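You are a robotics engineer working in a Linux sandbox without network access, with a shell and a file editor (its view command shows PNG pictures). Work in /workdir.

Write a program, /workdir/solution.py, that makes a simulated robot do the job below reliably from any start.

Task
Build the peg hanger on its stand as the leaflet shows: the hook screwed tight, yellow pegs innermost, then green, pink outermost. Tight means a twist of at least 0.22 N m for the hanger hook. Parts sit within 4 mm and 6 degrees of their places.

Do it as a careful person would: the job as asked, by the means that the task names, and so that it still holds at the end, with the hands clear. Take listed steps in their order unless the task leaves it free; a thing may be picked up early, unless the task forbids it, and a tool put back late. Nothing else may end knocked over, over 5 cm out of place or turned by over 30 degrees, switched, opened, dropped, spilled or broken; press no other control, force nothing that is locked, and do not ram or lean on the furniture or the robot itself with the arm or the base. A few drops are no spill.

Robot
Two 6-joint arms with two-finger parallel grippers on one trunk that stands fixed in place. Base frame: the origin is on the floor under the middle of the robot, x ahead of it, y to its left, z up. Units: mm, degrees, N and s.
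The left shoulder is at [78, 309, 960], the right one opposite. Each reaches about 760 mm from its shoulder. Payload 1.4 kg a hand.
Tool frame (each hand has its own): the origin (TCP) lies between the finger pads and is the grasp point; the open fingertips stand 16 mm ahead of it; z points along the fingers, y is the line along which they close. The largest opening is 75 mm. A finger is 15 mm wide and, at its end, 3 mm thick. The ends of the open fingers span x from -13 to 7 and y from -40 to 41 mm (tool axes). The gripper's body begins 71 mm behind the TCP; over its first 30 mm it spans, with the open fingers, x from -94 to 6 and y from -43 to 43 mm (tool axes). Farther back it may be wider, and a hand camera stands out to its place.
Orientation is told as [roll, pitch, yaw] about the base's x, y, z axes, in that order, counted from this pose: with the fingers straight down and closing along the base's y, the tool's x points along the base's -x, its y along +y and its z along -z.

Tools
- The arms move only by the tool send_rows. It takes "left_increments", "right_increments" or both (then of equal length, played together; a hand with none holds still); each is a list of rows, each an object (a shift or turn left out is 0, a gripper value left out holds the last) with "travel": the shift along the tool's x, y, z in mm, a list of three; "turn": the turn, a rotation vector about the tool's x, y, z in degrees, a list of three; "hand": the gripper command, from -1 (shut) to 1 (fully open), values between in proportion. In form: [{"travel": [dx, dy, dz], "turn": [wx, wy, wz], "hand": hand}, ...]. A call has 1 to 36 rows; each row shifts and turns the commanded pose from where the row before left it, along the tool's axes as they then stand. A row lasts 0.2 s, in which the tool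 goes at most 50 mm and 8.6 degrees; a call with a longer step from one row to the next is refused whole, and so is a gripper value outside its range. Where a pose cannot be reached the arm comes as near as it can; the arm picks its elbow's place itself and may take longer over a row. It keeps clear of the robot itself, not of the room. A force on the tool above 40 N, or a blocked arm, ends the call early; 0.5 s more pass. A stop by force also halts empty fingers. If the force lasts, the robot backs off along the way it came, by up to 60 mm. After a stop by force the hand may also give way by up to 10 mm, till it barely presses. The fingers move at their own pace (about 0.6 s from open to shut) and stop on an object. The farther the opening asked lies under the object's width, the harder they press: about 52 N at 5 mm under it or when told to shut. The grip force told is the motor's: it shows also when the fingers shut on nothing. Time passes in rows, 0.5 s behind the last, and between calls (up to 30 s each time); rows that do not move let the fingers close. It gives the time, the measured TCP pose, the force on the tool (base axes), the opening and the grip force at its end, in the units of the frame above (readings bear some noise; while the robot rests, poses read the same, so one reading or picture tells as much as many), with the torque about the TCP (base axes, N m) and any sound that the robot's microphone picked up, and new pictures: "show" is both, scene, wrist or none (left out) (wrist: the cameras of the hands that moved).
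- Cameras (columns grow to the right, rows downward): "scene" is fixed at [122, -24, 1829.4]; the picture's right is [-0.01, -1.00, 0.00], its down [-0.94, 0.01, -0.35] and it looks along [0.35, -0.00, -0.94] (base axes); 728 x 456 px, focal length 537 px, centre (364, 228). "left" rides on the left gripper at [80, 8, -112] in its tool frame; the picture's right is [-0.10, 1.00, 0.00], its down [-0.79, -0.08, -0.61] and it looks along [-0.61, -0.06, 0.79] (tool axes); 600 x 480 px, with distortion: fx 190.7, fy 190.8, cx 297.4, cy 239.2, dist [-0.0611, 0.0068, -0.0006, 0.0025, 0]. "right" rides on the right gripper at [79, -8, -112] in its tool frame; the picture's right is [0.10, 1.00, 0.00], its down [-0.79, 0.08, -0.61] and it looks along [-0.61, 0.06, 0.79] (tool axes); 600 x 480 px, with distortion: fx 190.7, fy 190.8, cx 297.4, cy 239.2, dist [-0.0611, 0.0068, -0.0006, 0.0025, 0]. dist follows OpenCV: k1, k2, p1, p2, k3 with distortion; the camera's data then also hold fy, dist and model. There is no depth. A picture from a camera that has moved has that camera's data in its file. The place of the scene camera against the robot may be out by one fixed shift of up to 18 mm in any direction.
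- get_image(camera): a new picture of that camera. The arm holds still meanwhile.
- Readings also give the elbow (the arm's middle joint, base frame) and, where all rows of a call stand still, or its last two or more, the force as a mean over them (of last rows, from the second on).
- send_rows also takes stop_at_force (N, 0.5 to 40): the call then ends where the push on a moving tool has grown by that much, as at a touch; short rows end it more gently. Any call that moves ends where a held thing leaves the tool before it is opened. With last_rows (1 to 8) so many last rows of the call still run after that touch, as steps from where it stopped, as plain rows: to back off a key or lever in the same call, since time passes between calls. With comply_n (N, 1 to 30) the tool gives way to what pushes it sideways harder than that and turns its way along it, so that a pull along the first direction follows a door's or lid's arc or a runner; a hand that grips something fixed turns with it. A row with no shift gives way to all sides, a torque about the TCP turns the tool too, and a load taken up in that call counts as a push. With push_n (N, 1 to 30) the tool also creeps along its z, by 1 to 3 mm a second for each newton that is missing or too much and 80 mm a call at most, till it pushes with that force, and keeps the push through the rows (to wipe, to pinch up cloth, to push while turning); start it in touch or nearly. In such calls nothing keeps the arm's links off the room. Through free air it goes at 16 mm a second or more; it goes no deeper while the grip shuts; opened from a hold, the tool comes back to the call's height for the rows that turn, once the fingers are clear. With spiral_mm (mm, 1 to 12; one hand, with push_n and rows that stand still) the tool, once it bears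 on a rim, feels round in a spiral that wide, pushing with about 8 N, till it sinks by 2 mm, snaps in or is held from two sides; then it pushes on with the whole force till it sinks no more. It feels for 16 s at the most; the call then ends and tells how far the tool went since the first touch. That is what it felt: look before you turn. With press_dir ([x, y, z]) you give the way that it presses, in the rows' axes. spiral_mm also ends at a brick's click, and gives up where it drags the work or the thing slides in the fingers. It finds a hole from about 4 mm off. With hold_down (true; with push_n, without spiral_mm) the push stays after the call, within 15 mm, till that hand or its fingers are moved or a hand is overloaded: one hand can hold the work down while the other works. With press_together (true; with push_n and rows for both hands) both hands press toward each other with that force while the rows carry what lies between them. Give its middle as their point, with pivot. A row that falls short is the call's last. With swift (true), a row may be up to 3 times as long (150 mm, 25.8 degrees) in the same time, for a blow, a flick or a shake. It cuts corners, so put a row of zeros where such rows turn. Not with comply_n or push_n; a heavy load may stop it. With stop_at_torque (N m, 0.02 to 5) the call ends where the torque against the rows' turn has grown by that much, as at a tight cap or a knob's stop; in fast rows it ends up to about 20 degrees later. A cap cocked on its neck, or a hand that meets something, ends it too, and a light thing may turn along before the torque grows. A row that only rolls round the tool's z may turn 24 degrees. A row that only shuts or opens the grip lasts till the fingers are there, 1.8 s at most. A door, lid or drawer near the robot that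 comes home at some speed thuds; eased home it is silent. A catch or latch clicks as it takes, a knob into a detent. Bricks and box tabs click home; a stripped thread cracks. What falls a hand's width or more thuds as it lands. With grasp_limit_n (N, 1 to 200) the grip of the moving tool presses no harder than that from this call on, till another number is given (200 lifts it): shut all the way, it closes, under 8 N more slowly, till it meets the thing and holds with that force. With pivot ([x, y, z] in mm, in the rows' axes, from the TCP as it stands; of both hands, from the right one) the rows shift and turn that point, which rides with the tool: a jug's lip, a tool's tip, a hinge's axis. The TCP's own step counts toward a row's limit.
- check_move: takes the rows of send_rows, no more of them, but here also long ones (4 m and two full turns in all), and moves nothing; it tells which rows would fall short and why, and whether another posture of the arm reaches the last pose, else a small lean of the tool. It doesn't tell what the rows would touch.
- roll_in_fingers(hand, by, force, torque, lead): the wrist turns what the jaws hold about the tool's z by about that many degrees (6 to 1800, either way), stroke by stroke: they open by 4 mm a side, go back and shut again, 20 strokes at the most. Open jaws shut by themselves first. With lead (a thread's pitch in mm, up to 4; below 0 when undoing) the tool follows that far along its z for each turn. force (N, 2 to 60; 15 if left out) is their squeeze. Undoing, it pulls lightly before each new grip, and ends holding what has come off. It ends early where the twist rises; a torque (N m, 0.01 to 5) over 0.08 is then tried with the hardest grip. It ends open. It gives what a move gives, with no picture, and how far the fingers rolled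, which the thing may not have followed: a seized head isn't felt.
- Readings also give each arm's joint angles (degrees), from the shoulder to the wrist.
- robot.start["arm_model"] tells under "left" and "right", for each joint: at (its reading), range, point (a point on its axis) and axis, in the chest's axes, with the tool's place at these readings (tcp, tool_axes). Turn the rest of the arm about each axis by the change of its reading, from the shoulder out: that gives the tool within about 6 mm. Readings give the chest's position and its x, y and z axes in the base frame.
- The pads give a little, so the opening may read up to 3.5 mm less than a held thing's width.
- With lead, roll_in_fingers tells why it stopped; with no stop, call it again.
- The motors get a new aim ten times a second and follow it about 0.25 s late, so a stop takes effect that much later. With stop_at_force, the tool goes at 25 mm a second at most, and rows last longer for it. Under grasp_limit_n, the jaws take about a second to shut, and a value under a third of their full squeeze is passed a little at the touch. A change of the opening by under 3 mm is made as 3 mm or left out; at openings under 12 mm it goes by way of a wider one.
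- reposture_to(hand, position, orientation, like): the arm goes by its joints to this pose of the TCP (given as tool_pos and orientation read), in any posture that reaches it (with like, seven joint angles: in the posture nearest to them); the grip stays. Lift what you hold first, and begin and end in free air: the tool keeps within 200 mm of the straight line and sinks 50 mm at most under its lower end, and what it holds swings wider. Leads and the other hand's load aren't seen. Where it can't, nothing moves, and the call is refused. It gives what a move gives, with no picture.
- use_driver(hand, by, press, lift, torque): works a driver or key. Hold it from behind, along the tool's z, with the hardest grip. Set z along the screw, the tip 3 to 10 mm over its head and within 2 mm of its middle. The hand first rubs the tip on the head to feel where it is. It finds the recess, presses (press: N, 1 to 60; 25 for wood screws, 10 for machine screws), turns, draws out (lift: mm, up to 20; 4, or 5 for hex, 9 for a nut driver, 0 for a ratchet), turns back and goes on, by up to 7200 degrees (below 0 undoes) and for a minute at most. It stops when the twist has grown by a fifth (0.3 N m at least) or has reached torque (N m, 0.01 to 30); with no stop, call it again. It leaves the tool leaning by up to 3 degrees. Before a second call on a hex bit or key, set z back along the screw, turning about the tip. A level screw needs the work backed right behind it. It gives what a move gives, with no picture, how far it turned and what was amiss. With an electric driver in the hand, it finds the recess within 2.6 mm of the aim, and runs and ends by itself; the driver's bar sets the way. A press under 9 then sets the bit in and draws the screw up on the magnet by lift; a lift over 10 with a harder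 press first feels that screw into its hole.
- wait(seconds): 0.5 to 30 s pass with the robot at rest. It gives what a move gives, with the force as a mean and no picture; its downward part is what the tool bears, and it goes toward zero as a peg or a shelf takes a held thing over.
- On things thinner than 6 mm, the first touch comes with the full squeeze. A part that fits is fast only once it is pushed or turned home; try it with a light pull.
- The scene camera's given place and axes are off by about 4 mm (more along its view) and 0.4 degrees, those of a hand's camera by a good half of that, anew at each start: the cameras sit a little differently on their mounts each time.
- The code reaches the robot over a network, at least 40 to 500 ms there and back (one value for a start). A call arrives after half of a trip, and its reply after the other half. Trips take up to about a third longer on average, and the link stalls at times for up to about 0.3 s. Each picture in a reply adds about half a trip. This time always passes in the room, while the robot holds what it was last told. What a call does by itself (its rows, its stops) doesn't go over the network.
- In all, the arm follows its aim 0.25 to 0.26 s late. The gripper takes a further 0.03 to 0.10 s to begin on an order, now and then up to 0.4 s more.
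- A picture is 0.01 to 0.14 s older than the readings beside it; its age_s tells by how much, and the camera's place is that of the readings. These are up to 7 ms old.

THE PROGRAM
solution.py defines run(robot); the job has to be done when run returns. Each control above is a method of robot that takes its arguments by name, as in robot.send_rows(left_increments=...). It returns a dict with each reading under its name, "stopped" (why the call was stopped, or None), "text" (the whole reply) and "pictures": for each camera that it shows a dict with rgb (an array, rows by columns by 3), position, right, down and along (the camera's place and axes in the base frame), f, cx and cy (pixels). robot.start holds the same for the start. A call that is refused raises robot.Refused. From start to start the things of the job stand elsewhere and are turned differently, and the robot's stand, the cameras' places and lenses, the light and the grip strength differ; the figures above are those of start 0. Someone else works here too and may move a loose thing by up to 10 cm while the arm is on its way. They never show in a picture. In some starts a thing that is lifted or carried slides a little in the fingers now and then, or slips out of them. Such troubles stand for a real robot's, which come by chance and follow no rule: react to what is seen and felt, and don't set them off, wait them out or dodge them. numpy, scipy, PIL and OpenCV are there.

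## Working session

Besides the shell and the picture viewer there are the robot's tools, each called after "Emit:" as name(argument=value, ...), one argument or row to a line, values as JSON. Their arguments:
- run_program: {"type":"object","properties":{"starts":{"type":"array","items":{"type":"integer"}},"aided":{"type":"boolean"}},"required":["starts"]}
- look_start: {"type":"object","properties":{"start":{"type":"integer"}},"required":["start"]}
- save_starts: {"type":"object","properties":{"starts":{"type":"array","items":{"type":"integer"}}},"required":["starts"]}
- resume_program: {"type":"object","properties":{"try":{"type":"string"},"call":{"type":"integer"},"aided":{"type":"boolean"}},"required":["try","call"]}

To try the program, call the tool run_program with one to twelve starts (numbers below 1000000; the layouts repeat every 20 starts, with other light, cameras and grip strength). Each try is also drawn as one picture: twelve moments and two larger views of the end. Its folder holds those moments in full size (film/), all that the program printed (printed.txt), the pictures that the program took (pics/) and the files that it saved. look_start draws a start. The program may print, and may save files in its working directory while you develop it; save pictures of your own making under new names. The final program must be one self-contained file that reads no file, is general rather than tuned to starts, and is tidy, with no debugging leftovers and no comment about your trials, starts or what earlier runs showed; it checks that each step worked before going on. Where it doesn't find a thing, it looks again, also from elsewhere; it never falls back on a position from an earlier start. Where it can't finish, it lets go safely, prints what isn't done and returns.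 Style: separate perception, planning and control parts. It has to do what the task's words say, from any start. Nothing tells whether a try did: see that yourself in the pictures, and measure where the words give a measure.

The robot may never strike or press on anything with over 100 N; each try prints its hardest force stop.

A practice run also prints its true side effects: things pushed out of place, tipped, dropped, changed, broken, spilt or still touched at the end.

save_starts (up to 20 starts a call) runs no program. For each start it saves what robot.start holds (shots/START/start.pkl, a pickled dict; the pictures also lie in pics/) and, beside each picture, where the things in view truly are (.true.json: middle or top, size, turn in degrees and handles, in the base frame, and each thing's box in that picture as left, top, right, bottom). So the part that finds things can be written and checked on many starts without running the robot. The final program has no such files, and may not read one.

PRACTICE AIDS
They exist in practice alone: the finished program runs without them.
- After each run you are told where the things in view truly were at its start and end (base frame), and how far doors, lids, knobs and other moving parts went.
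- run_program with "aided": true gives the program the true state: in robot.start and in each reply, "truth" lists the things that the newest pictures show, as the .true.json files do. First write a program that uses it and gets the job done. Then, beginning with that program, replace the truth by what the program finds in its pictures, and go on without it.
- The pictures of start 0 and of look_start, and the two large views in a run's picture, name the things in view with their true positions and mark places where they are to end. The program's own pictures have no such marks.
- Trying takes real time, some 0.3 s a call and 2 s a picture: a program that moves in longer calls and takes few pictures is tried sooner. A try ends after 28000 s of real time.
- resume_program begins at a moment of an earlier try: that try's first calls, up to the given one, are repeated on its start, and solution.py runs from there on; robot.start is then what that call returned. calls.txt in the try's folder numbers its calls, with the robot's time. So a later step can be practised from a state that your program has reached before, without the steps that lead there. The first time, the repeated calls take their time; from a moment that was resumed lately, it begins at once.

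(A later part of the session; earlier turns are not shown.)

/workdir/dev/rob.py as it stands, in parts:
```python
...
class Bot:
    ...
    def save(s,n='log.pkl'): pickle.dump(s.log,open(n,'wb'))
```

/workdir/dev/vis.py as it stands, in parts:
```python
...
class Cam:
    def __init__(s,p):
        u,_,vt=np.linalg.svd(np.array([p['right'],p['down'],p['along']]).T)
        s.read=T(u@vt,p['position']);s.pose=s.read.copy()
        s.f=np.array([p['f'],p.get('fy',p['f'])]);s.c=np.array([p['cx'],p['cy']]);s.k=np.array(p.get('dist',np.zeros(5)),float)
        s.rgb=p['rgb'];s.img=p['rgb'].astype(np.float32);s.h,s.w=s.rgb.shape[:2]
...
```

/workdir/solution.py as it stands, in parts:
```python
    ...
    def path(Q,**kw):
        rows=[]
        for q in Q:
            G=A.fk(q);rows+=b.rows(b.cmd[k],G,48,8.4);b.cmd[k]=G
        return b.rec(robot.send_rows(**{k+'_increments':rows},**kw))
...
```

View /workdir/v/a.png

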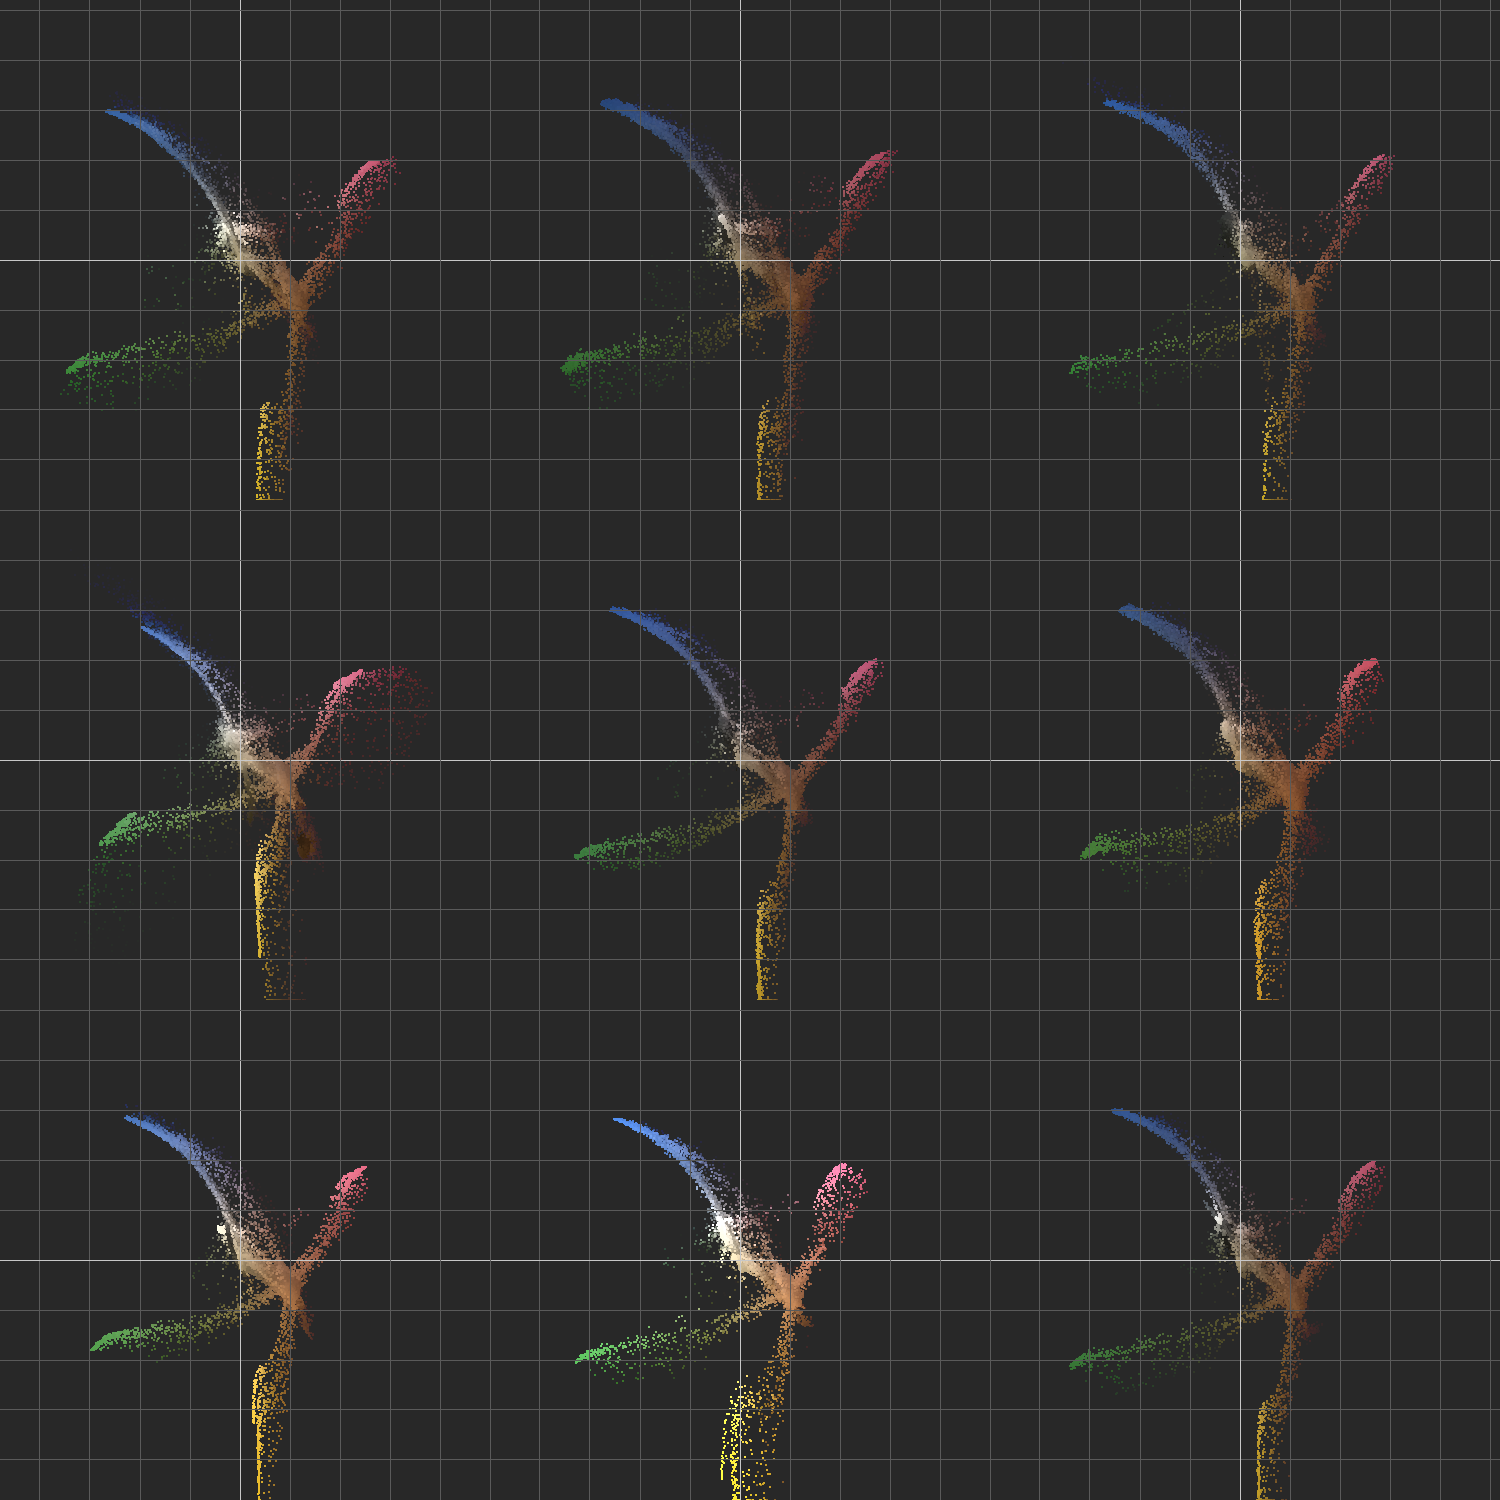

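```bash
mkdir -p /workdir/src; cd /workdir/src; cat > a_geometry.py <<'E'
"""Builds the peg hanger on its stand: hub, four arms, hook, then the pegs by colour.

Lengths are in mm and angles in degrees.  A pose is a 4 x 4 matrix.  A twist is a shift
and a rotation vector, both along the outer frame's axes and about the body's own origin.
"""
import itertools
from dataclasses import dataclass, field

import cv2
import numpy as np
from scipy.spatial import ConvexHull, cKDTree
from scipy.spatial.transform import Rotation

# ======================================================================================
# Geometry
# ======================================================================================

X, Y, Z = np.eye(3)
RAD = np.pi / 180


def rot(vector):
    return Rotation.from_rotvec(np.asarray(vector, float) * RAD).as_matrix()


def pose(rotation=np.eye(3), position=(0, 0, 0)):
    matrix = np.eye(4)
    matrix[:3, :3], matrix[:3, 3] = rotation, position
    return matrix


def at(x=0.0, y=0.0, z=0.0, yaw=0.0):
    return pose(rot(yaw * Z), (x, y, z))


def inverse(matrix):
    return pose(matrix[:3, :3].T, -matrix[:3, :3].T @ matrix[:3, 3])


def apply(matrix, points):
    return points @ matrix[:3, :3].T + matrix[:3, 3]


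def nudge(matrix, twist):
    return pose(rot(twist[3:]) @ matrix[:3, :3], matrix[:3, 3] + twist[:3])


def shifted(matrix, shift):
    return pose(matrix[:3, :3], matrix[:3, 3] + shift)


def between(start, end):
    """The twist that takes start to end."""
    turn = Rotation.from_matrix(end[:3, :3] @ start[:3, :3].T).as_rotvec() / RAD
    return np.r_[end[:3, 3] - start[:3, 3], turn]


def carried(offset):
    """Maps a body's twist to the twist of a point fixed to it at this offset."""
    matrix = np.eye(6)
    matrix[:3, 3:] = np.cross(np.eye(3), offset).T * RAD
    return matrix


def turned(matrix):
    """Maps a twist along a frame's own axes to the outer axes."""
    return np.kron(np.eye(2), matrix[:3, :3])


def norm(vectors):
    return np.linalg.norm(vectors, axis=-1)


def unit(vectors):
    return vectors / np.maximum(norm(vectors), 1e-9)[..., None]


def facing(direction, position=(0, 0, 0)):
    """A pose whose z axis is the given direction."""
    z = unit(np.asarray(direction, float))
    x = unit(np.cross(Y if abs(z[1]) < 0.9 else X, z))
    return pose(np.c_[x, np.cross(z, x), z], position)


def nearest_rotation(matrix):
    u, _, vt = np.linalg.svd(matrix)
    return u @ vt


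def lean(matrix):
    """Degrees between a pose's z axis and the vertical."""
    return np.arccos(np.clip(matrix[2, 2], -1, 1)) / RAD


def dashes(start, end, step):
    """Points and tangents spread along a line."""
    count = max(1, int(norm(end - start) / step))
    points = start + np.outer(np.arange(1, count + 1) / (count + 1), end - start)
    return points, np.tile(unit(end - start), (count, 1))


class Solid:
    """A convex solid: what lies behind all its planes, less its holes."""

    def __init__(self, corners, holes=()):
        self.corners, self.holes = np.asarray(corners, float), holes
        self.hull = ConvexHull(self.corners)
        self.planes = np.unique(self.hull.equations.round(5), axis=0)

    def distance(self, points):
        return (points @ self.planes[:, :3].T + self.planes[:, 3]).max(-1)

    def span(self, eye, rays, grow):
        """Where along each ray it enters and leaves the solid."""
        slope = rays @ self.planes[:, :3].T
        slope[np.abs(slope) < 1e-9] = 1e-9
        reach = (grow - self.planes[:, :3] @ eye - self.planes[:, 3]) / slope
        return np.where(slope < 0, reach, -1e9).max(1), np.where(slope > 0, reach, 1e9).min(1)

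    def hides(self, eye, rays, grow):
        enter, leave = self.span(eye, rays, grow)
        enter, leave = np.maximum(enter, 0), np.minimum(leave, 1)
        hidden = leave > enter
        for hole in self.holes if hidden.any() else ():
            start, end = hole.span(eye, rays, 0.05 - grow)
            hidden &= (start > enter) | (end < leave)
        return hidden

    def creases(self, step):
        hull = self.hull
        for facet, neighbours in enumerate(hull.neighbors):
            for corner, other in enumerate(neighbours):
                if other > facet and hull.equations[facet, :3] @ hull.equations[other, :3] < 0.9:
                    yield dashes(*self.corners[np.delete(hull.simplices[facet], corner)], step)

    def flanks(self, eye, step):
        return []


class Cylinder(Solid):
    def __init__(self, radius, bottom, top, frame=np.eye(4), holes=()):
        self.radius, self.ends, self.frame, self.holes = radius, (bottom, top), frame, holes
        self.origin, self.axis = frame[:3, 3], frame[:3, 2]
        level = self.axis @ self.origin
        self.planes = np.array([[*self.axis, -top - level], [*-self.axis, bottom + level]])
        self.corners = np.vstack([points for points, _ in self.creases(radius / 3)])

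    def across(self, vectors):
        return vectors - (vectors @ self.axis)[..., None] * self.axis

    def distance(self, points):
        return np.maximum(super().distance(points), norm(self.across(points - self.origin)) - self.radius)

    def span(self, eye, rays, grow):
        enter, leave = super().span(eye, rays, grow)
        eye, rays = self.across(eye - self.origin), self.across(rays)
        a, b = (rays ** 2).sum(1) + 1e-12, rays @ eye
        root = np.sqrt(np.maximum(b * b - a * (eye @ eye - (self.radius + grow) ** 2), 0))
        return np.maximum(enter, (-b - root) / a), np.minimum(leave, (-b + root) / a)

    def creases(self, step):
        count = max(12, int(2 * np.pi * self.radius / step))
        angle = (np.arange(count) + 0.5) * 2 * np.pi / count
        outward = np.c_[np.cos(angle), np.sin(angle), np.zeros(count)]
        for z in self.ends:
            yield apply(self.frame, self.radius * outward + z * Z), np.cross(Z, outward) @ self.frame[:3, :3].T

    def flanks(self, eye, step):
        """The two lines along which the eye grazes the cylinder."""
        toward = self.across(eye - self.origin)
        angle = np.arccos(min(1, self.radius / (norm(toward) + 1e-9))) / RAD
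        feet = self.origin + self.radius * rot(np.outer((-angle, angle), self.axis)) @ unit(toward)
        return [dashes(*(foot + z * self.axis for z in self.ends), step) for foot in feet]


def box(xs, ys, zs, frame=np.eye(4), holes=()):
    return Solid(apply(frame, np.array(list(itertools.product(xs, ys, zs)), float)), holes)


def both(half):
    return -half, half


class Body:
    """A union of solids, with its edges and clouds of points on and within it."""

    def __init__(self, solids, step=2.5):
        self.solids, self.step = solids, step
        self.corners = np.vstack([solid.corners for solid in solids])
        self.centre = (self.corners.min(0) + self.corners.max(0)) / 2
        self.radius = norm(self.corners - self.centre).max()

    def distance(self, points):
        """Roughly how far each point lies outside; holes count as filled."""
        return np.min([solid.distance(points) for solid in self.solids], axis=0)

    def depth(self, points):
        return np.max([np.min([-solid.distance(points)] + [hole.distance(points) for hole in solid.holes], axis=0)
                       for solid in self.solids], axis=0)

    def hides(self, eye, points, grow):
        return np.any([solid.hides(eye, points - eye, grow) for solid in self.solids], axis=0)

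    def sample(self):
        """Keeps those creases of the solids that are still creases of their union."""
        lines = [line for solid in self.solids for piece in (solid, *solid.holes) for line in piece.creases(self.step)]
        points, tangents = map(np.vstack, zip(*lines))
        u = unit(np.cross(tangents, (0.31, 0.53, 0.79)))
        angles = np.arange(24) * np.pi / 12
        filled = np.mean([self.depth(points + 0.3 * (np.cos(a) * u + np.sin(a) * np.cross(tangents, u))) > 0
                          for a in angles], axis=0)
        sharp = np.abs(np.abs(filled - 0.5) - 0.28) < 0.2
        self.edge_points, self.edge_tangents = points[sharp], tangents[sharp]
        grid = []
        for solid in self.solids:
            axes = [np.linspace(low + 0.01, high - 0.01, int((high - low) / (2 * self.step)) + 3)
                    for low, high in zip(solid.corners.min(0), solid.corners.max(0))]
            grid.append(np.stack(np.meshgrid(*axes), -1).reshape(-1, 3))
        grid = np.vstack(grid)
        depth = self.depth(grid)
        self.cloud = np.vstack([self.edge_points, grid[(depth > 0) & (depth < 1.5 * self.step)]])
        self.core = np.random.default_rng(0).permutation(grid[depth > 0.8])[:60]
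        return self

    def outline(self, eye):
        lines = [line for solid in self.solids for line in solid.flanks(eye, self.step)]
        return map(np.vstack, zip((self.edge_points, self.edge_tangents), *lines))


class Linkage:
    """Kinematics of one arm: a swivel, three parallel hinges and a two-axis wrist."""
    JOINTS = [0, 1, 3, 4, 5, 6]
    SQUARE = np.array([0.0, 0, 90, 0, 90, 0])
    STRAIGHT_ELBOW = 15.0

    def __init__(self, model, chest):
        self.limits = np.array(model["range"], float)[self.JOINTS]
        self.limits[2, 0] = self.STRAIGHT_ELBOW
        self.zero = np.array(model["at"])[self.JOINTS]
        self.points = np.array(model["point"])[self.JOINTS] + chest
        self.axes = unit(np.array(model["axis"])[self.JOINTS])
        self.tool = pose(nearest_rotation(np.array(model["tool_axes"]).T), np.array(model["tcp"]) + chest)
        tool, self.points, axes = self.chain(self.SQUARE)
        self.zero, self.axes, self.tool = self.SQUARE, axes.round(), pose(tool[:3, :3].round(), tool[:3, 3])
        self.points[:, 1] = self.tool[1, 3] = self.points[:, 1].mean()
        self.points[4, 2] = self.points[5, 2] = self.points[3, 2]
        self.base = self.points[0]

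    def chain(self, joints):
        """The tool's pose, and a point on and the direction of each joint's axis."""
        motion, points, axes = np.eye(4), [], []
        for point, axis, turn in zip(self.points, self.axes, rot(self.axes * (joints - self.zero)[:, None])):
            points.append(apply(motion, point))
            axes.append(motion[:3, :3] @ axis)
            motion = motion @ pose(turn, point - turn @ point)
        return motion @ self.tool, np.array(points), np.array(axes)

    def forward(self, joints):
        return self.chain(joints)[0]

    def jacobian(self, joints):
        tool, points, axes = self.chain(joints)
        return np.vstack([np.cross(axes, tool[:3, 3] - points).T * RAD, axes.T])

    def backward(self, tools):
        """Joint angles for one pose or many; beyond reach, the elbow's angle runs on below straight."""
        base, shoulder, elbow, hinge, wrist, _ = self.points
        rotation = tools[..., :3, :3] @ self.tool[:3, :3].T
        centre = tools[..., :3, 3] + rotation @ (wrist - self.tool[:3, 3]) - base
        swivel = np.arctan2(centre[..., 1], centre[..., 0])
        cos, sin = np.cos(swivel)[..., None], np.sin(swivel)[..., None]
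        radial = cos * rotation[..., 0, :] + sin * rotation[..., 1, :]
        sideways = cos * rotation[..., 1, :] - sin * rotation[..., 0, :]
        pitch = np.arctan2(-rotation[..., 2, 0], radial[..., 0])
        link = wrist[0] - hinge[0]
        out = norm(centre[..., :2]) - link * np.cos(pitch) - (shoulder - base)[0]
        up = centre[..., 2] + link * np.sin(pitch) - (shoulder - base)[2]
        upper, fore = norm(elbow - shoulder), norm(hinge - elbow)
        cosine = (out ** 2 + up ** 2 - upper ** 2 - fore ** 2) / (2 * upper * fore)
        bend = np.arccos(np.clip(cosine, -1, 1))
        raised = np.arctan2(out, up) - np.arctan2(fore * np.sin(bend), upper + fore * np.cos(bend))
        folded = bend + np.arcsin((hinge - elbow)[2] / fore) - np.maximum(cosine - 1, 0)
        return np.stack([-swivel, raised, folded, (pitch - raised - folded + 1.5 * np.pi) % (2 * np.pi) - np.pi,
                         np.arccos(np.clip(-sideways[..., 0], -1, 1)),
                         np.arctan2(sideways[..., 2], sideways[..., 1])], -1) / RAD

    def room(self, joints):
        """Degrees left to the nearest joint limit."""
        return np.minimum(joints - self.limits[:, 0], self.limits[:, 1] - joints).min(-1)
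E
cat > b_parts.py <<'E'


# ======================================================================================
# Shapes of the things and of the robot
# ======================================================================================

TABLE = 740.0
TABLE_AREA = np.array([[320.0, -560.0], [900.0, 560.0]])
POST_TOP, TENON_TOP = 85.5, 98.4
HUB_TOP, STUD_TOP = 27.7, 51.5
SOCKET = 17.5
ARM_THICK, TONGUE, TONGUE_END = 9.2, -70.5, -29.0
RINGS = (-20.0, 20.0, 60.0)
RAIL_TOP, RACK_TOP = 26.8, 90.0
PEG_HEAD, PEG_LENGTH = 13.2, 92.0
HOOK_EYE = 52.5
PEG_COLOURS = ("yellow", "green", "pink")


@dataclass(eq=False)
class Part:
    """A kind of thing: its shape, by how many equal steps it can be turned, and how it may lie."""
    name: str
    body: Body
    symmetry: int
    rests: list = field(default_factory=lambda: [np.eye(4)])


def stand_part():
    return Part("stand", Body([Cylinder(49.6, 0, 11.2), Cylinder(16.2, 11, POST_TOP),
                               box(both(7.85), both(7.85), (POST_TOP - 1, TENON_TOP))]).sample(), 4)


def hub_part():
    sockets = [box((SOCKET - 4.15, SOCKET + 4.15), both(6.25), (4, HUB_TOP + 1), at(yaw=yaw))
               for yaw in range(0, 360, 90)]
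    return Part("hub", Body([box(both(26), both(26), (0, HUB_TOP), holes=sockets),
                             Cylinder(4.7, HUB_TOP - 1, STUD_TOP)]).sample(), 4)


def arm_part():
    flat = (-ARM_THICK, 0)
    rings = [Cylinder(14.9, *flat, at(x), [Cylinder(9.25, -ARM_THICK - 0.1, 0.1, at(x))]) for x in RINGS]
    necks = [box((x + 11, x + 29), both(6.95), flat) for x in RINGS[:2]]
    bar = box((-75, RINGS[0] - 10), both(9.85), flat)
    tongue = box((TONGUE - 3.9, TONGUE + 3.9), both(5.9), (TONGUE_END, -1))
    return Part("arm", Body(rings + necks + [bar, tongue]).sample(), 1, [at(z=RAIL_TOP + ARM_THICK)])


def hook_part():
    upright = pose(rot(90 * X), (0, 0, HOOK_EYE))
    mouth = Solid([(x, y, z + HOOK_EYE) for x, z in ((0, 0), (-40, -8), (-40, -40), (0, -40)) for y in both(3.85)])
    eye = Cylinder(22, *both(3.75), upright, [Cylinder(15, *both(3.85), upright), mouth])
    return Part("hook", Body([Cylinder(26, 0, 4.8), Cylinder(14.2, 4, 20), eye]).sample(), 1)


def peg_part():
    return Part("peg", Body([Cylinder(11.1, -PEG_HEAD, 0), Cylinder(7.5, -60, -PEG_HEAD + 1)]).sample(), 1,
                [at(z=RACK_TOP + PEG_HEAD)])


def rack_part():
    legs = [box(both(75), (95.4, 104.6), (0, RACK_TOP), at(yaw=yaw)) for yaw in (0, 180)]
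    return Part("rack", Body([box(both(75), both(104.6), (RACK_TOP - 8, RACK_TOP))] + legs, 4).sample(), 2)


def rails_part():
    rails = [box((x - 4.8, x + 4.8), both(100), (0, RAIL_TOP)) for x in (-46, 40)]
    ties = [box((-46, 40), (y - 4, y + 4), (0, 8)) for y in both(96)]
    return Part("rails", Body(rails + ties).sample(), 1)


def leaflet_part():
    return Part("leaflet", Body([box((0, 298), both(210.5), (-2, 0))], 5).sample(), 1,
                [pose(rot(-56.5 * Y), (0, 0, 3))])


STAND, HUB, ARM, HOOK, PEG = stand_part(), hub_part(), arm_part(), hook_part(), peg_part()
RACK, RAILS, LEAFLET = rack_part(), rails_part(), leaflet_part()

FINGER_TIP = ((6, 16, 3), (-7, 16, 3), (-17, 4, 5), (-35, -18, 9), (5.5, -18, 10), (5.5, 0, 7))
FINGER_ROOT = ((-35, -18, 9), (5.5, -18, 10), (5.5, -62, 25), (-55, -33, 10), (-55, -62, 25))
FINGER_HEEL = ((-55, -33, 10), (-95, -47, 6), (-95, -62, 12), (-55, -62, 25))


def finger(side):
    """One finger with its pad in the plane y = 0; each corner is x, z and the thickness there."""
    return Body([Solid([(x, side * y, z) for x, z, thick in piece for y in (0, thick)])
                 for piece in (FINGER_TIP, FINGER_ROOT, FINGER_HEEL)])


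FINGERS = {side: finger(side) for side in (-1, 1)}
PALM = Body([box((-94, 6), both(43), (-101, -66)), Cylinder(32, -205, -100, at(-44))])
CAMERA_POD = Body([box((74, 102), both(21), (-136, -106)), box((-20, 80), both(12), (-130, -112))])
UPPER_ARM = Body([Cylinder(48, -30, 300)])
WRIST = Body([Cylinder(48, -45, 85)])


def gripper(opening):
    """The bodies of a gripper, each with its pose in the tool frame."""
    return [(body, at(y=side * opening / 2)) for side, body in FINGERS.items()] + [(PALM, at()), (CAMERA_POD, at())]


def links(points):
    """The bodies of an arm's links, given the points on its joints' axes."""
    return [(body, facing(points[i + 1] - points[i], points[i])) for i, body in ((1, UPPER_ARM), (2, UPPER_ARM), (3, WRIST))]
E
cat > c_perception.py <<'E'


# ======================================================================================
# Perception
# ======================================================================================

RANDOM = np.random.default_rng(0)
GOOD_FIT = 0.55
RESTING = np.array([1, 1, 0, 0, 0, 1.0])


def spread(shift, turn):
    return np.array([shift] * 3 + [turn] * 3, float)


class View:
    """One picture with its lens, its edges and its colours."""

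    def __init__(self, camera, picture):
        self.camera = camera
        self.image = picture["rgb"].astype(np.float32)
        self.size = np.array(self.image.shape[1::-1])
        self.focal = np.array([picture["f"], picture.get("fy", picture["f"])])
        self.middle = np.array([picture["cx"], picture["cy"]]) - 0.5
        self.distortion = np.array(picture.get("dist", np.zeros(5)), float)
        axes = np.array([picture["right"], picture["down"], picture["along"]]).T
        self.told = self.pose = pose(nearest_rotation(axes), picture["position"])
        self.smooth = cv2.GaussianBlur(self.image, (0, 0), 0.9)
        self.edge_distance = self.edge_distances()
        self.colours = self.classify(self.table_colour())

    def project(self, points):
        local = apply(inverse(self.pose), points)
        flat = np.clip(local[..., :2] / np.maximum(local[..., 2:], 1), -2.2, 2.2)
        x, y = flat[..., 0], flat[..., 1]
        r = x * x + y * y
        k1, k2, p1, p2, k3 = self.distortion
        gain = 1 + r * (k1 + r * (k2 + r * k3))
        bent = [x * gain + 2 * p1 * x * y + p2 * (r + 2 * x * x), y * gain + p1 * (r + 2 * y * y) + 2 * p2 * x * y]
        return np.stack(bent, -1) * self.focal + self.middle

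    def shows(self, points):
        local, pixels = apply(inverse(self.pose), points), self.project(points)
        return ((local[..., 2] > 20) & (norm(local[..., :2]) < 2.1 * local[..., 2])
                & (pixels > 5).all(-1) & (pixels < self.size - 6).all(-1))

    def on_level(self, pixels, height):
        """Where the rays through these pixels meet a level plane; those that miss it go far off."""
        lens = np.array([[self.focal[0], 0, self.middle[0]], [0, self.focal[1], self.middle[1]], [0, 0, 1]])
        flat = cv2.undistortPointsIter(pixels.reshape(-1, 1, 2).astype(float), lens, self.distortion, None, None,
                                       (3, 30, 1e-8)).reshape(-1, 2)
        rays = np.c_[flat, np.ones(len(flat))] @ self.pose[:3, :3].T
        return self.pose[:3, 3] + rays * ((height - self.pose[2, 3]) / np.minimum(rays[:, 2], -1e-3))[:, None]

    def cells(self, points):
        """Row and column of each point."""
        pixels = np.clip(self.project(points) + 0.5, 0, self.size - 1).astype(int)
        return pixels[..., 1], pixels[..., 0]

    def edge_distances(self):
        """For eight directions, how far each pixel is from an edge that faces that way."""
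        gx, gy = cv2.Sobel(self.smooth, cv2.CV_32F, 1, 0), cv2.Sobel(self.smooth, cv2.CV_32F, 0, 1)
        channel = (gx * gx + gy * gy).argmax(2)[..., None]
        gx, gy = (np.take_along_axis(g, channel, 2)[..., 0] for g in (gx, gy))
        edges = cv2.Canny(gx.astype(np.int16), gy.astype(np.int16), 22, 40, L2gradient=True) > 0
        angle = np.arctan2(gy, gx)
        return np.stack([cv2.distanceTransform((~edges | (np.abs(np.sin(angle - k * np.pi / 8)) > 0.36)).astype(np.uint8),
                                               cv2.DIST_L2, 3) for k in range(8)])

    def table_colour(self):
        grid = np.stack(np.meshgrid(*np.linspace(*TABLE_AREA, 70).T, [TABLE]), -1).reshape(-1, 3)
        colours = self.smooth[self.cells(grid[self.shows(grid)])]
        red, green, blue = np.log(colours + 4).T
        beige = colours[(np.abs(red - green - 0.12) < 0.14) & (np.abs(blue - green + 0.3) < 0.17) & (green > 4)]
        return np.median(beige, axis=0) if len(beige) > 20 else np.array([160.0, 142, 110])

    def classify(self, table):
        """Masks of the parts' colours, judged against the table's so that the light drops out."""
        red, green, blue = np.moveaxis(np.log((self.smooth + 4) / (table + 4)), 2, 0)
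        reddish, bluish = red - green, blue - green
        return {"blue": (reddish < -0.15) & (bluish > 0.4),
                "pink": (reddish > 0.28) & (bluish > 0.12),
                "green": (reddish < -0.3) & (bluish < 0.05),
                "yellow": (np.abs(reddish - 0.05) < 0.2) & (bluish < -0.45 - np.maximum(reddish - 0.12, 0) * 4),
                "wood": (reddish > 0.15) & (bluish < 0.05) & (bluish > -0.65),
                "white": (np.abs(reddish + 0.03) < 0.11) & (np.abs(bluish - 0.17) < 0.115) & (green > -0.55)}

    def seek_edges(self, pixels, normals, reach):
        """For each pixel, how far along its normal the likeliest edge lies, and whether there is one."""
        steps = np.arange(-reach - 1, reach + 1.01, 0.5)
        line = pixels[:, None] + steps[None, :, None] * normals[:, None]
        along = (normals[:, ::-1] * (1, -1))[:, None]
        profile = sum(cv2.remap(self.image, (line + side * along).astype(np.float32), None, cv2.INTER_CUBIC,
                                borderMode=cv2.BORDER_REPLICATE) for side in (-0.7, 0, 0.7)) / 3
        slope = norm(profile[:, 2:] - profile[:, :-2]) / np.sqrt(3)
        before, here, after, steps = slope[:, :-2], slope[:, 1:-1], slope[:, 2:], steps[2:-2]
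        score = ((here >= before) & (here > after) & (here > 3)) * np.sqrt(here) * np.exp(-0.5 * (steps / (0.6 * reach)) ** 2)
        best = np.arange(len(pixels)), score.argmax(1)
        fine = 0.25 * (before - after)[best] / np.minimum((before - 2 * here + after)[best], -1e-6)
        return steps[best[1]] + fine, score[best] > 0


@dataclass
class Fit:
    pose: np.ndarray
    information: np.ndarray
    quality: float
    seen: float


class Matcher:
    """Fits one part's shape to one picture, among bodies that may hide it."""

    def __init__(self, view, part, colour, screens):
        self.view, self.body, self.mask, self.screens = view, part.body, view.colours[colour], screens
        self.eye = view.pose[:3, 3]

    def unhidden(self, points):
        """Which of these points are in the picture and behind no other body."""
        clear = self.view.shows(points)
        rays = points - self.eye
        for body, place, grow in self.screens:
            centre = apply(place, body.centre) - self.eye
            nearest = np.clip(rays @ centre / (rays ** 2).sum(1), 0, 1)[:, None] * rays
            near = np.flatnonzero(clear & (norm(nearest - centre) < body.radius + grow))
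            if len(near):
                back = inverse(place)
                clear[near] = ~body.hides(apply(back, self.eye), apply(back, points[near]), grow)
        return clear

    def features(self, place):
        """Edge points in sight (own frame), their normals and weights, inner points, and the share in sight."""
        eye = apply(inverse(place), self.eye)
        points, tangents = self.body.outline(eye)
        front = ~self.body.hides(eye, points, -0.15)
        points, tangents = points[front], tangents[front]
        clear = self.unhidden(apply(place, points))
        points, tangents = points[clear], tangents[clear]
        run = self.view.project(apply(place, points + 0.1 * tangents)) - self.view.project(apply(place, points))
        weights = np.minimum(1, norm(run) * 10 * self.body.step / 3)
        core = self.body.core[self.unhidden(apply(place, self.body.core))]
        return points, unit(run)[:, ::-1] * (-1, 1), weights, core, clear.mean()

    def search(self, place, covariance, features):
        """The best-looking pose within the given uncertainty, by repeated sampling."""
        points, normals, weights, core, _ = features
        some = RANDOM.choice(len(points), min(len(points), 90), replace=False, p=weights / weights.sum())
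        points, core = points[some] @ place[:3, :3].T, core[:24] @ place[:3, :3].T
        direction = np.round(np.arctan2(normals[some, 1], normals[some, 0]) * 8 / np.pi).astype(int) % 8
        root = np.linalg.cholesky(covariance + 1e-6 * np.eye(6))
        blur = self.blur(place, covariance)
        draws = np.vstack([np.zeros(6), RANDOM.normal(size=(int(np.clip(150 * blur, 200, 2500)), 6))])
        for shrink in (0.4, 0.25, 0.15, 0.1, 0.06, 0.03):
            cap = np.clip(1.5 * blur * shrink, 2.5, 8)
            twists = draws @ root.T
            turns, origins = rot(twists[:, 3:]).transpose(0, 2, 1), place[:3, 3] + twists[:, None, :3]
            gaps = self.view.edge_distance[(direction, *self.view.cells(points @ turns + origins))]
            cost = np.minimum(gaps, cap).mean(1) / cap + 0.004 * (draws ** 2).sum(1)
            if len(core):
                cost += 0.7 * (1 - self.mask[self.view.cells(core @ turns + origins)].mean(1))
            best = draws[np.argsort(cost)[:15]]
            draws = np.vstack([best, np.repeat(best, 20, 0) + 1.3 * shrink * RANDOM.normal(size=(300, 6))])
        return nudge(place, root @ best[0])

    def slopes(self, place, points):
        """Pixels of these points, and how they move with a twist of the part."""
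        pixels = self.view.project(apply(place, points))
        moved = [self.view.project(apply(nudge(place, 0.01 * axis), points)) for axis in np.eye(6)]
        return pixels, np.stack([(other - pixels) / 0.01 for other in moved], -1)

    def blur(self, place, covariance):
        """The uncertainty in pixels."""
        slopes = self.slopes(place, self.body.core[:12])[1]
        return np.sqrt(np.einsum("nij,jk,nik->n", slopes, covariance, slopes).mean())

    def fit(self, guess, covariance):
        """The pose near a guess at which the edges agree best; None if too little is in sight."""
        place, features = guess, self.features(guess)
        if features[2].sum() > 8 and self.blur(guess, covariance) > 1:
            place = self.search(guess, covariance, features)
            features = self.features(place)
        points, normals, weights, core, seen = features
        if weights.sum() <= 8 or seen < 0.2:
            return None
        stiffness = np.linalg.inv(covariance + 1e-6 * np.eye(6))
        for reach in (2.5, 2, 1.5, 1.5):
            pixels, slopes = self.slopes(place, points)
            offsets, found = self.view.seek_edges(pixels, normals, reach)
            slopes = np.einsum("ni,nij->nj", normals, slopes)
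            step, drift = np.zeros(6), between(guess, place)
            for _ in range(4):
                trust = weights * found / (1 + ((offsets - slopes @ step) / (0.35 * reach)) ** 2) / 0.5 ** 2
                information = slopes.T @ (slopes * trust[:, None])
                step = np.linalg.solve(information + stiffness, slopes.T @ (trust * offsets) - stiffness @ drift)
            place = nudge(place, step)
        direction = np.round(np.arctan2(normals[:, 1], normals[:, 0]) * 8 / np.pi).astype(int) % 8
        on_edge = self.view.edge_distance[(direction, *self.view.cells(apply(place, points)))] < 1.5
        quality = np.average(on_edge & found & (np.abs(offsets - slopes @ step) < 0.9), weights=weights)
        if len(core) > 3:
            quality *= min(1, 0.4 + self.mask[self.view.cells(apply(place, core))].mean())
        return Fit(place, information, quality, seen)

    def hunt(self, rests, yaws, area=TABLE_AREA, tries=10):
        """Fits of the part anywhere on the table where its colour shows, best first."""
        mask = cv2.morphologyEx(self.mask.astype(np.uint8), cv2.MORPH_OPEN, np.ones((2, 2)))
        pixels = np.argwhere(mask)[:, ::-1]
        guesses, scores = [], []
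        for rest in rests if len(pixels) else ():
            middle = apply(rest, self.body.core).mean(0)
            spots = self.view.on_level(RANDOM.permutation(pixels)[:20000], TABLE + middle[2])
            spots = spots[((spots[:, :2] > area[0]) & (spots[:, :2] < area[1])).all(1)]
            spots = spots[np.unique((spots[:, :2] // (self.body.radius / 9)), axis=0, return_index=True)[1]]
            spots = RANDOM.permutation(spots[self.unhidden(spots)])[:500]
            for yaw in yaws if len(spots) else ():
                base = at(yaw=yaw) @ shifted(rest, -middle)
                scores.append(self.rough_scores(base, spots))
                guesses += [(base, spot) for spot in spots]
        fits, tried = [], []
        for index in np.argsort(-np.concatenate(scores))[:3000] if scores else ():
            guess = shifted(*guesses[index])
            marks = apply(guess, self.body.core[:8])
            if all(norm(marks - other).mean() > 0.35 * self.body.radius for other in tried):
                tried.append(marks)
                fits.append(self.fit(guess, self.leeway(guess)))
                if len(tried) == tries:
                    break
        return sorted(filter(None, fits), key=lambda fit: -fit.quality * min(1, 0.5 + fit.seen))

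    def leeway(self, guess):
        """Covariance of a guess that comes from a hunt."""
        scatter = RESTING * spread(self.body.radius / 9 + 2, 7) + spread(0.012 * norm(guess[:3, 3] - self.eye), 1)
        return np.diag(scatter ** 2)

    def rough_scores(self, base, spots):
        """How well colour and edges agree if the part, turned as base, lay at each of these spots."""
        eye = apply(inverse(shifted(base, np.median(spots, axis=0))), self.eye)
        points, tangents = self.body.outline(eye)
        some = RANDOM.permutation(len(points))[:140]
        some = some[~self.body.hides(eye, points[some], -0.15)]
        points = apply(base, points[some]) + spots[:, None]
        run = self.view.project(points + tangents[some] @ base[:3, :3].T) - self.view.project(points)
        direction = np.round(np.arctan2(run[..., 0], -run[..., 1]) * 8 / np.pi).astype(int) % 8
        cap = np.maximum(3, self.view.focal[0] * self.body.radius / 6 / norm(spots - self.eye))[:, None]
        gaps = np.minimum(self.view.edge_distance[(direction, *self.view.cells(points))] / cap, 1).mean(1)
        return self.mask[self.view.cells(apply(base, self.body.core) + spots[:, None])].mean(1) - gaps
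E
cat > /workdir/dev/lib.py <<'E'
"""loads the source pieces into one namespace"""
import glob,sys,pickle,time
for _f in sorted(glob.glob('/workdir/src/[a-z]_*.py')):
    exec(compile(open(_f).read(),_f,'exec'),globals())
np.set_printoptions(suppress=True,linewidth=200,precision=2)
def overlay(view,items,sc=2,crop=None,screens=()):
    im=cv2.resize(view.image.astype(np.uint8),None,fx=sc,fy=sc,interpolation=cv2.INTER_CUBIC)
    for it in items:
        part,M=it[:2];col=it[2] if len(it)>2 else (255,0,0)
        pts=Matcher(view,part,'blue',[s for s in screens if not(s[0] is part.body and np.allclose(s[1],M,atol=12))]).features(M)[0]
        for p in view.project(apply(M,pts)):cv2.circle(im,tuple(np.round(((p+.5)*sc-.5)*16).astype(int)),11,col,-1,cv2.LINE_AA,4)
    if view.camera!='scene':im=im[::-1,::-1]
    if crop:im=im[crop[1]*sc:crop[3]*sc,crop[0]*sc:crop[2]*sc]
    return np.ascontiguousarray(im)
def tile(ims,cols,out):
    from PIL import Image
    h=max(i.shape[0] for i in ims);w=max(i.shape[1] for i in ims);W=np.zeros((h*((len(ims)+cols-1)//cols),w*cols,3),np.uint8)
    for i,m in enumerate(ims):W[i//cols*h:i//cols*h+m.shape[0],i%cols*w:i%cols*w+m.shape[1]]=m
    Image.fromarray(W).save(out)
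def yawof(M):return np.degrees(np.arctan2(M[1,0],M[0,0]))
E
cat > /workdir/dev/h1.py <<'E'
import sys;sys.path.insert(0,'/workdir/dev')
from lib import *
ims=[]
for n in map(int,sys.argv[1:]):
    st=pickle.load(open(f'/workdir/shots/{n}/start.pkl','rb'));t=time.time();v=View('scene',st['pictures']['scene'])
    scr=[]
    for k in('left','right'):
        L=Linkage(st['arm_model'][k],np.array(st['chest position']));q=np.array(st[k+'_joint angles'])[L.JOINTS];M,P,A=L.chain(q)
        assert np.abs(L.backward(M)-q).max()<1e-6,(L.backward(M),q)
        scr+=[(b,M@m,5) for b,m in gripper(75)]+[(b,m,5) for b,m in links(P)]
    items=[];out=f'{n}: '
    for part,col,cnt,step in((LEAFLET,'white',1,8),(RACK,'wood',1,10),(STAND,'wood',1,15),(HUB,'white',1,15),(HOOK,'white',1,20),(ARM,'blue',4,10)):
        yaws=np.arange(-60,61,step) if part is LEAFLET else np.arange(0,360/part.symmetry,step)
        F=Matcher(v,part,col,scr).hunt(part.rests,yaws,tries=5+3*cnt);got=[]
        for f in F:
            if all(norm(f.pose[:3,3]-g.pose[:3,3])>25 for g in got):got.append(f)
        out+=f'\n  {part.name} '+' | '.join(f'{f.pose[:3,3].round()} {yawof(f.pose):.0f} q{f.quality:.2f} s{f.seen:.2f}' for f in got[:cnt+1])
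        for f in got[:cnt]:items.append((part,f.pose));scr.append((part.body,f.pose,0))
    print(out,round(time.time()-t,1));ims.append(overlay(v,items,2,screens=scr))
tile([cv2.resize(i,None,fx=.65,fy=.65,interpolation=cv2.INTER_AREA) for i in ims],2,'/workdir/v/a.png')
E
cd /workdir; python3 dev/h1.py 0 1 14 9 17 12
```

```text
Traceback (most recent call last):
  File "/workdir/dev/h1.py", line 9, in <module>
    assert np.abs(L.backward(M)-q).max()<1e-6,(L.backward(M),q)
           ^^^^^^^^^^^^^^^^^^^^^^^^^^^^^^^^^^
AssertionError: (array([-26.7 ,   5.69,  95.01,  79.5 ,  91.2 , -26.4 ]), array([-26.7,   5.7,  95. ,  79.5,  91.2, -26.4]))
```

View /workdir/v/a.png

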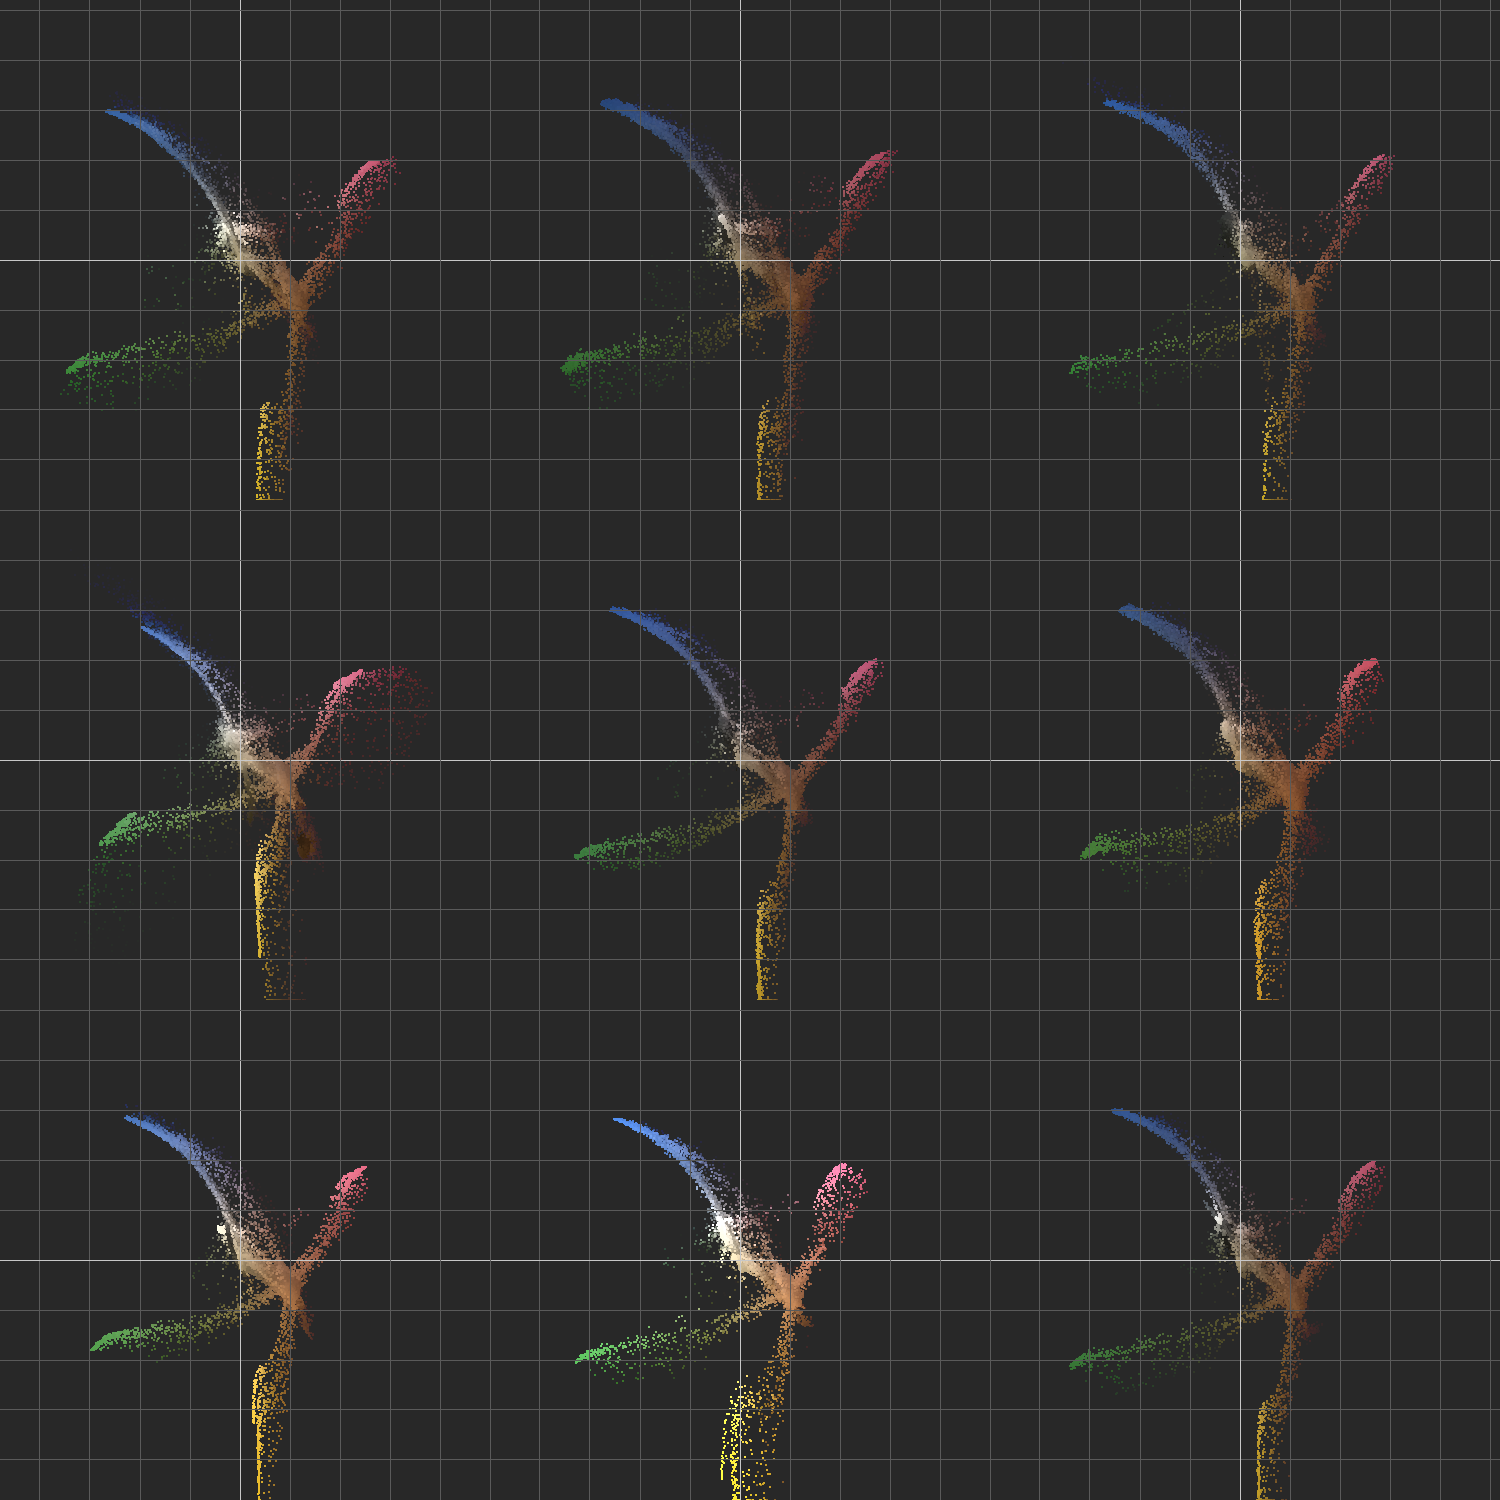

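```bash
cd /workdir; sed -i 's/^        self.base = self.points\[0\]/        self.points[2, 0] = self.points[1, 0]\n        self.base = self.points[0]/' src/a_geometry.py; python3 dev/h1.py 0 1 14 9 17 12
```

```text
Traceback (most recent call last):
  File "/workdir/dev/h1.py", line 9, in <module>
    assert np.abs(L.backward(M)-q).max()<1e-6,(L.backward(M),q)
           ^^^^^^^^^^^^^^^^^^^^^^^^^^^^^^^^^^
AssertionError: (array([39.6,  4.3, 96. , 79.4, 89.9, 39.3]), array([-39.6,   4.3,  96. ,  79.4,  90.1, -39.3]))
```

```bash
cd /workdir; python3 - <<'E'
p='src/a_geometry.py';s=open(p).read()
s=s.replace("""        self.base = self.points[0]
""","""        self.base = self.points[0]
        self.signs = (self.axes * [-Z, Y, Y, Y, Z, -X]).sum(1)
""")
s=s.replace("""        return np.stack([-swivel, raised, folded, (pitch - raised - folded + 1.5 * np.pi) % (2 * np.pi) - np.pi,
                         np.arccos(np.clip(-sideways[..., 0], -1, 1)),
                         np.arctan2(sideways[..., 2], sideways[..., 1])], -1) / RAD
""","""        angles = np.stack([-swivel, raised, folded, (pitch - raised - folded + 1.5 * np.pi) % (2 * np.pi) - np.pi,
                           np.arccos(np.clip(-sideways[..., 0], -1, 1)),
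                           np.arctan2(sideways[..., 2], sideways[..., 1])], -1) / RAD
        return self.SQUARE + self.signs * (angles - self.SQUARE)
""")
open(p,'w').write(s)
E
python3 dev/h1.py 0 1 14 9 17 12
```

```text
0: 
  leaflet [665. -68. 734.] -7 q1.00 s1.00 | [663.  66. 756.] -67 q0.11 s0.97
  rack [ 504. -302.  729.] -0 q0.87 s1.00 | [ 551. -254.  734.] 98 q0.22 s1.00
  stand [530.  -3. 729.] 65 q0.92 s1.00
  hub [548. 156. 725.] 86 q0.75 s1.00 | [703.  81. 739.] 2 q0.44 s0.63
  hook [665. 236. 724.] -112 q0.81 s1.00 | [687. -73. 738.] -6 q0.66 s0.43
  arm [408. 291. 766.] -74 q0.91 s1.00 | [457. 305. 765.] -74 q0.89 s1.00 | [554. 333. 764.] -74 q0.89 s1.00 | [505. 319. 764.] -74 q0.86 s1.00 | [503. 256. 764.] 16 q0.38 s1.00 3.4
1: 
  leaflet [714. -85. 734.] -0 q1.00 s0.73 | [ 860. -335.  743.] 76 q0.35 s0.55
  rack [ 516. -302.  729.] -0 q0.97 s1.00 | [ 544. -324.  755.] 86 q0.21 s1.00
  stand [538.  -3. 740.] 46 q0.94 s1.00
  hub [734. 237. 726.] 1 q0.78 s1.00 | [ 737. -213.  734.] -1 q0.76 s0.29
  hook [701. 371. 717.] -124 q0.78 s1.00 | [743. -86. 739.] -4 q0.81 s0.29
  arm [503. 246. 767.] -86 q0.96 s1.00 | [453. 242. 767.] -86 q0.95 s1.00 | [403. 239. 766.] -86 q0.95 s1.00 | [553. 250. 766.] -86 q0.91 s1.00 | [467. 268. 779.] 25 q0.27 s1.00 3.2
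14: 
  leaflet [ 742. -127.  736.] 19 q1.00 s1.00 | [ 689. -109.  736.] 4 q0.25 s1.00
  rack [ 509. -303.  729.] -0 q0.92 s1.00 | [ 537. -273.  732.] 90 q0.32 s1.00
  stand [529.  -6. 742.] 50 q0.86 s1.00
  hub [691. 256. 733.] 8 q0.70 s1.00 | [ 811. -237.  730.] 21 q0.51 s0.35
  hook [569. 397. 726.] -90 q0.76 s1.00 | [ 764. -120.  741.] 17 q0.68 s0.40
  arm [428. 177. 764.] -67 q0.92 s1.00 | [382. 157. 765.] -67 q0.91 s1.00 | [474. 196. 765.] -67 q0.89 s1.00 | [521. 217. 761.] -67 q0.76 s1.00 | [473. 131. 803.] -169 q0.31 s1.00 2.9
9: 
  leaflet [679. -98. 740.] 17 q0.92 s1.00 | [678.  43. 727.] 0 q0.39 s1.00
  rack [ 505. -294.  723.] 0 q0.97 s0.87 | [ 505. -501.  717.] -0 q0.93 s0.22
  stand [530.   7. 721.] 39 q0.91 s1.00 | [ 543. -394.  752.] 81 q0.28 s0.35
  hub [710. 237. 728.] 69 q0.80 s0.62 | [658.  84. 746.] 54 q0.28 s0.40
  hook [676. 379. 722.] -72 q0.78 s1.00 | [700. 208. 743.] -168 q0.26 s0.61
  arm [529. 240. 762.] -117 q0.78 s1.00 | [441. 281. 766.] -117 q0.78 s1.00 | [485. 270. 757.] -117 q0.75 s1.00 | [396. 312. 760.] -117 q0.72 s1.00 | [493. 238. 785.] -12 q0.23 s1.00 2.7
17: 
  leaflet [ 679. -103.  737.] -12 q1.00 s1.00 | [ 664. -134.  750.] -2 q0.54 s1.00
  rack [ 506. -307.  733.] -0 q0.91 s1.00 | [ 573. -280.  750.] 92 q0.28 s0.97
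  stand [528.  -9. 743.] 44 q0.94 s1.00
  hub [777. 173. 733.] 1 q0.80 s1.00 | [736.  36. 733.] -11 q0.54 s0.47
  hook [667. 241. 725.] -104 q0.70 s1.00 | [769. 167. 743.] -106 q0.54 s0.73
  arm [416. 206. 768.] -111 q0.95 s1.00 | [462. 187. 769.] -111 q0.93 s1.00 | [508. 169. 769.] -111 q0.93 s1.00 | [369. 223. 770.] -111 q0.91 s1.00 | [417. 159. 759.] -20 q0.33 s1.00 2.7
12: 
  leaflet [747.  27. 737.] 9 q1.00 s1.00 | [792. -81. 702.] 10 q0.73 s0.88
  rack [ 517. -292.  727.] -0 q0.94 s1.00 | [ 560. -251.  723.] 99 q0.18 s1.00
  stand [539.   9. 739.] 20 q0.74 s0.68 | [ 495. -237.  756.] 6 q0.32 s0.41
  hub [661. 274. 730.] 74 q0.72 s1.00 | [760.  56. 748.] 91 q0.45 s0.56
  hook [762. 325. 727.] -88 q0.81 s1.00 | [770.  32. 741.] 6 q0.77 s0.24
  arm [503. 206. 767.] -88 q0.96 s1.00 | [453. 203. 770.] -88 q0.94 s0.82 | [404. 201. 768.] -88 q0.92 s0.57 | [553. 208. 768.] -88 q0.90 s1.00 | [455. 163. 770.] 92 q0.87 s0.65 2.9
```

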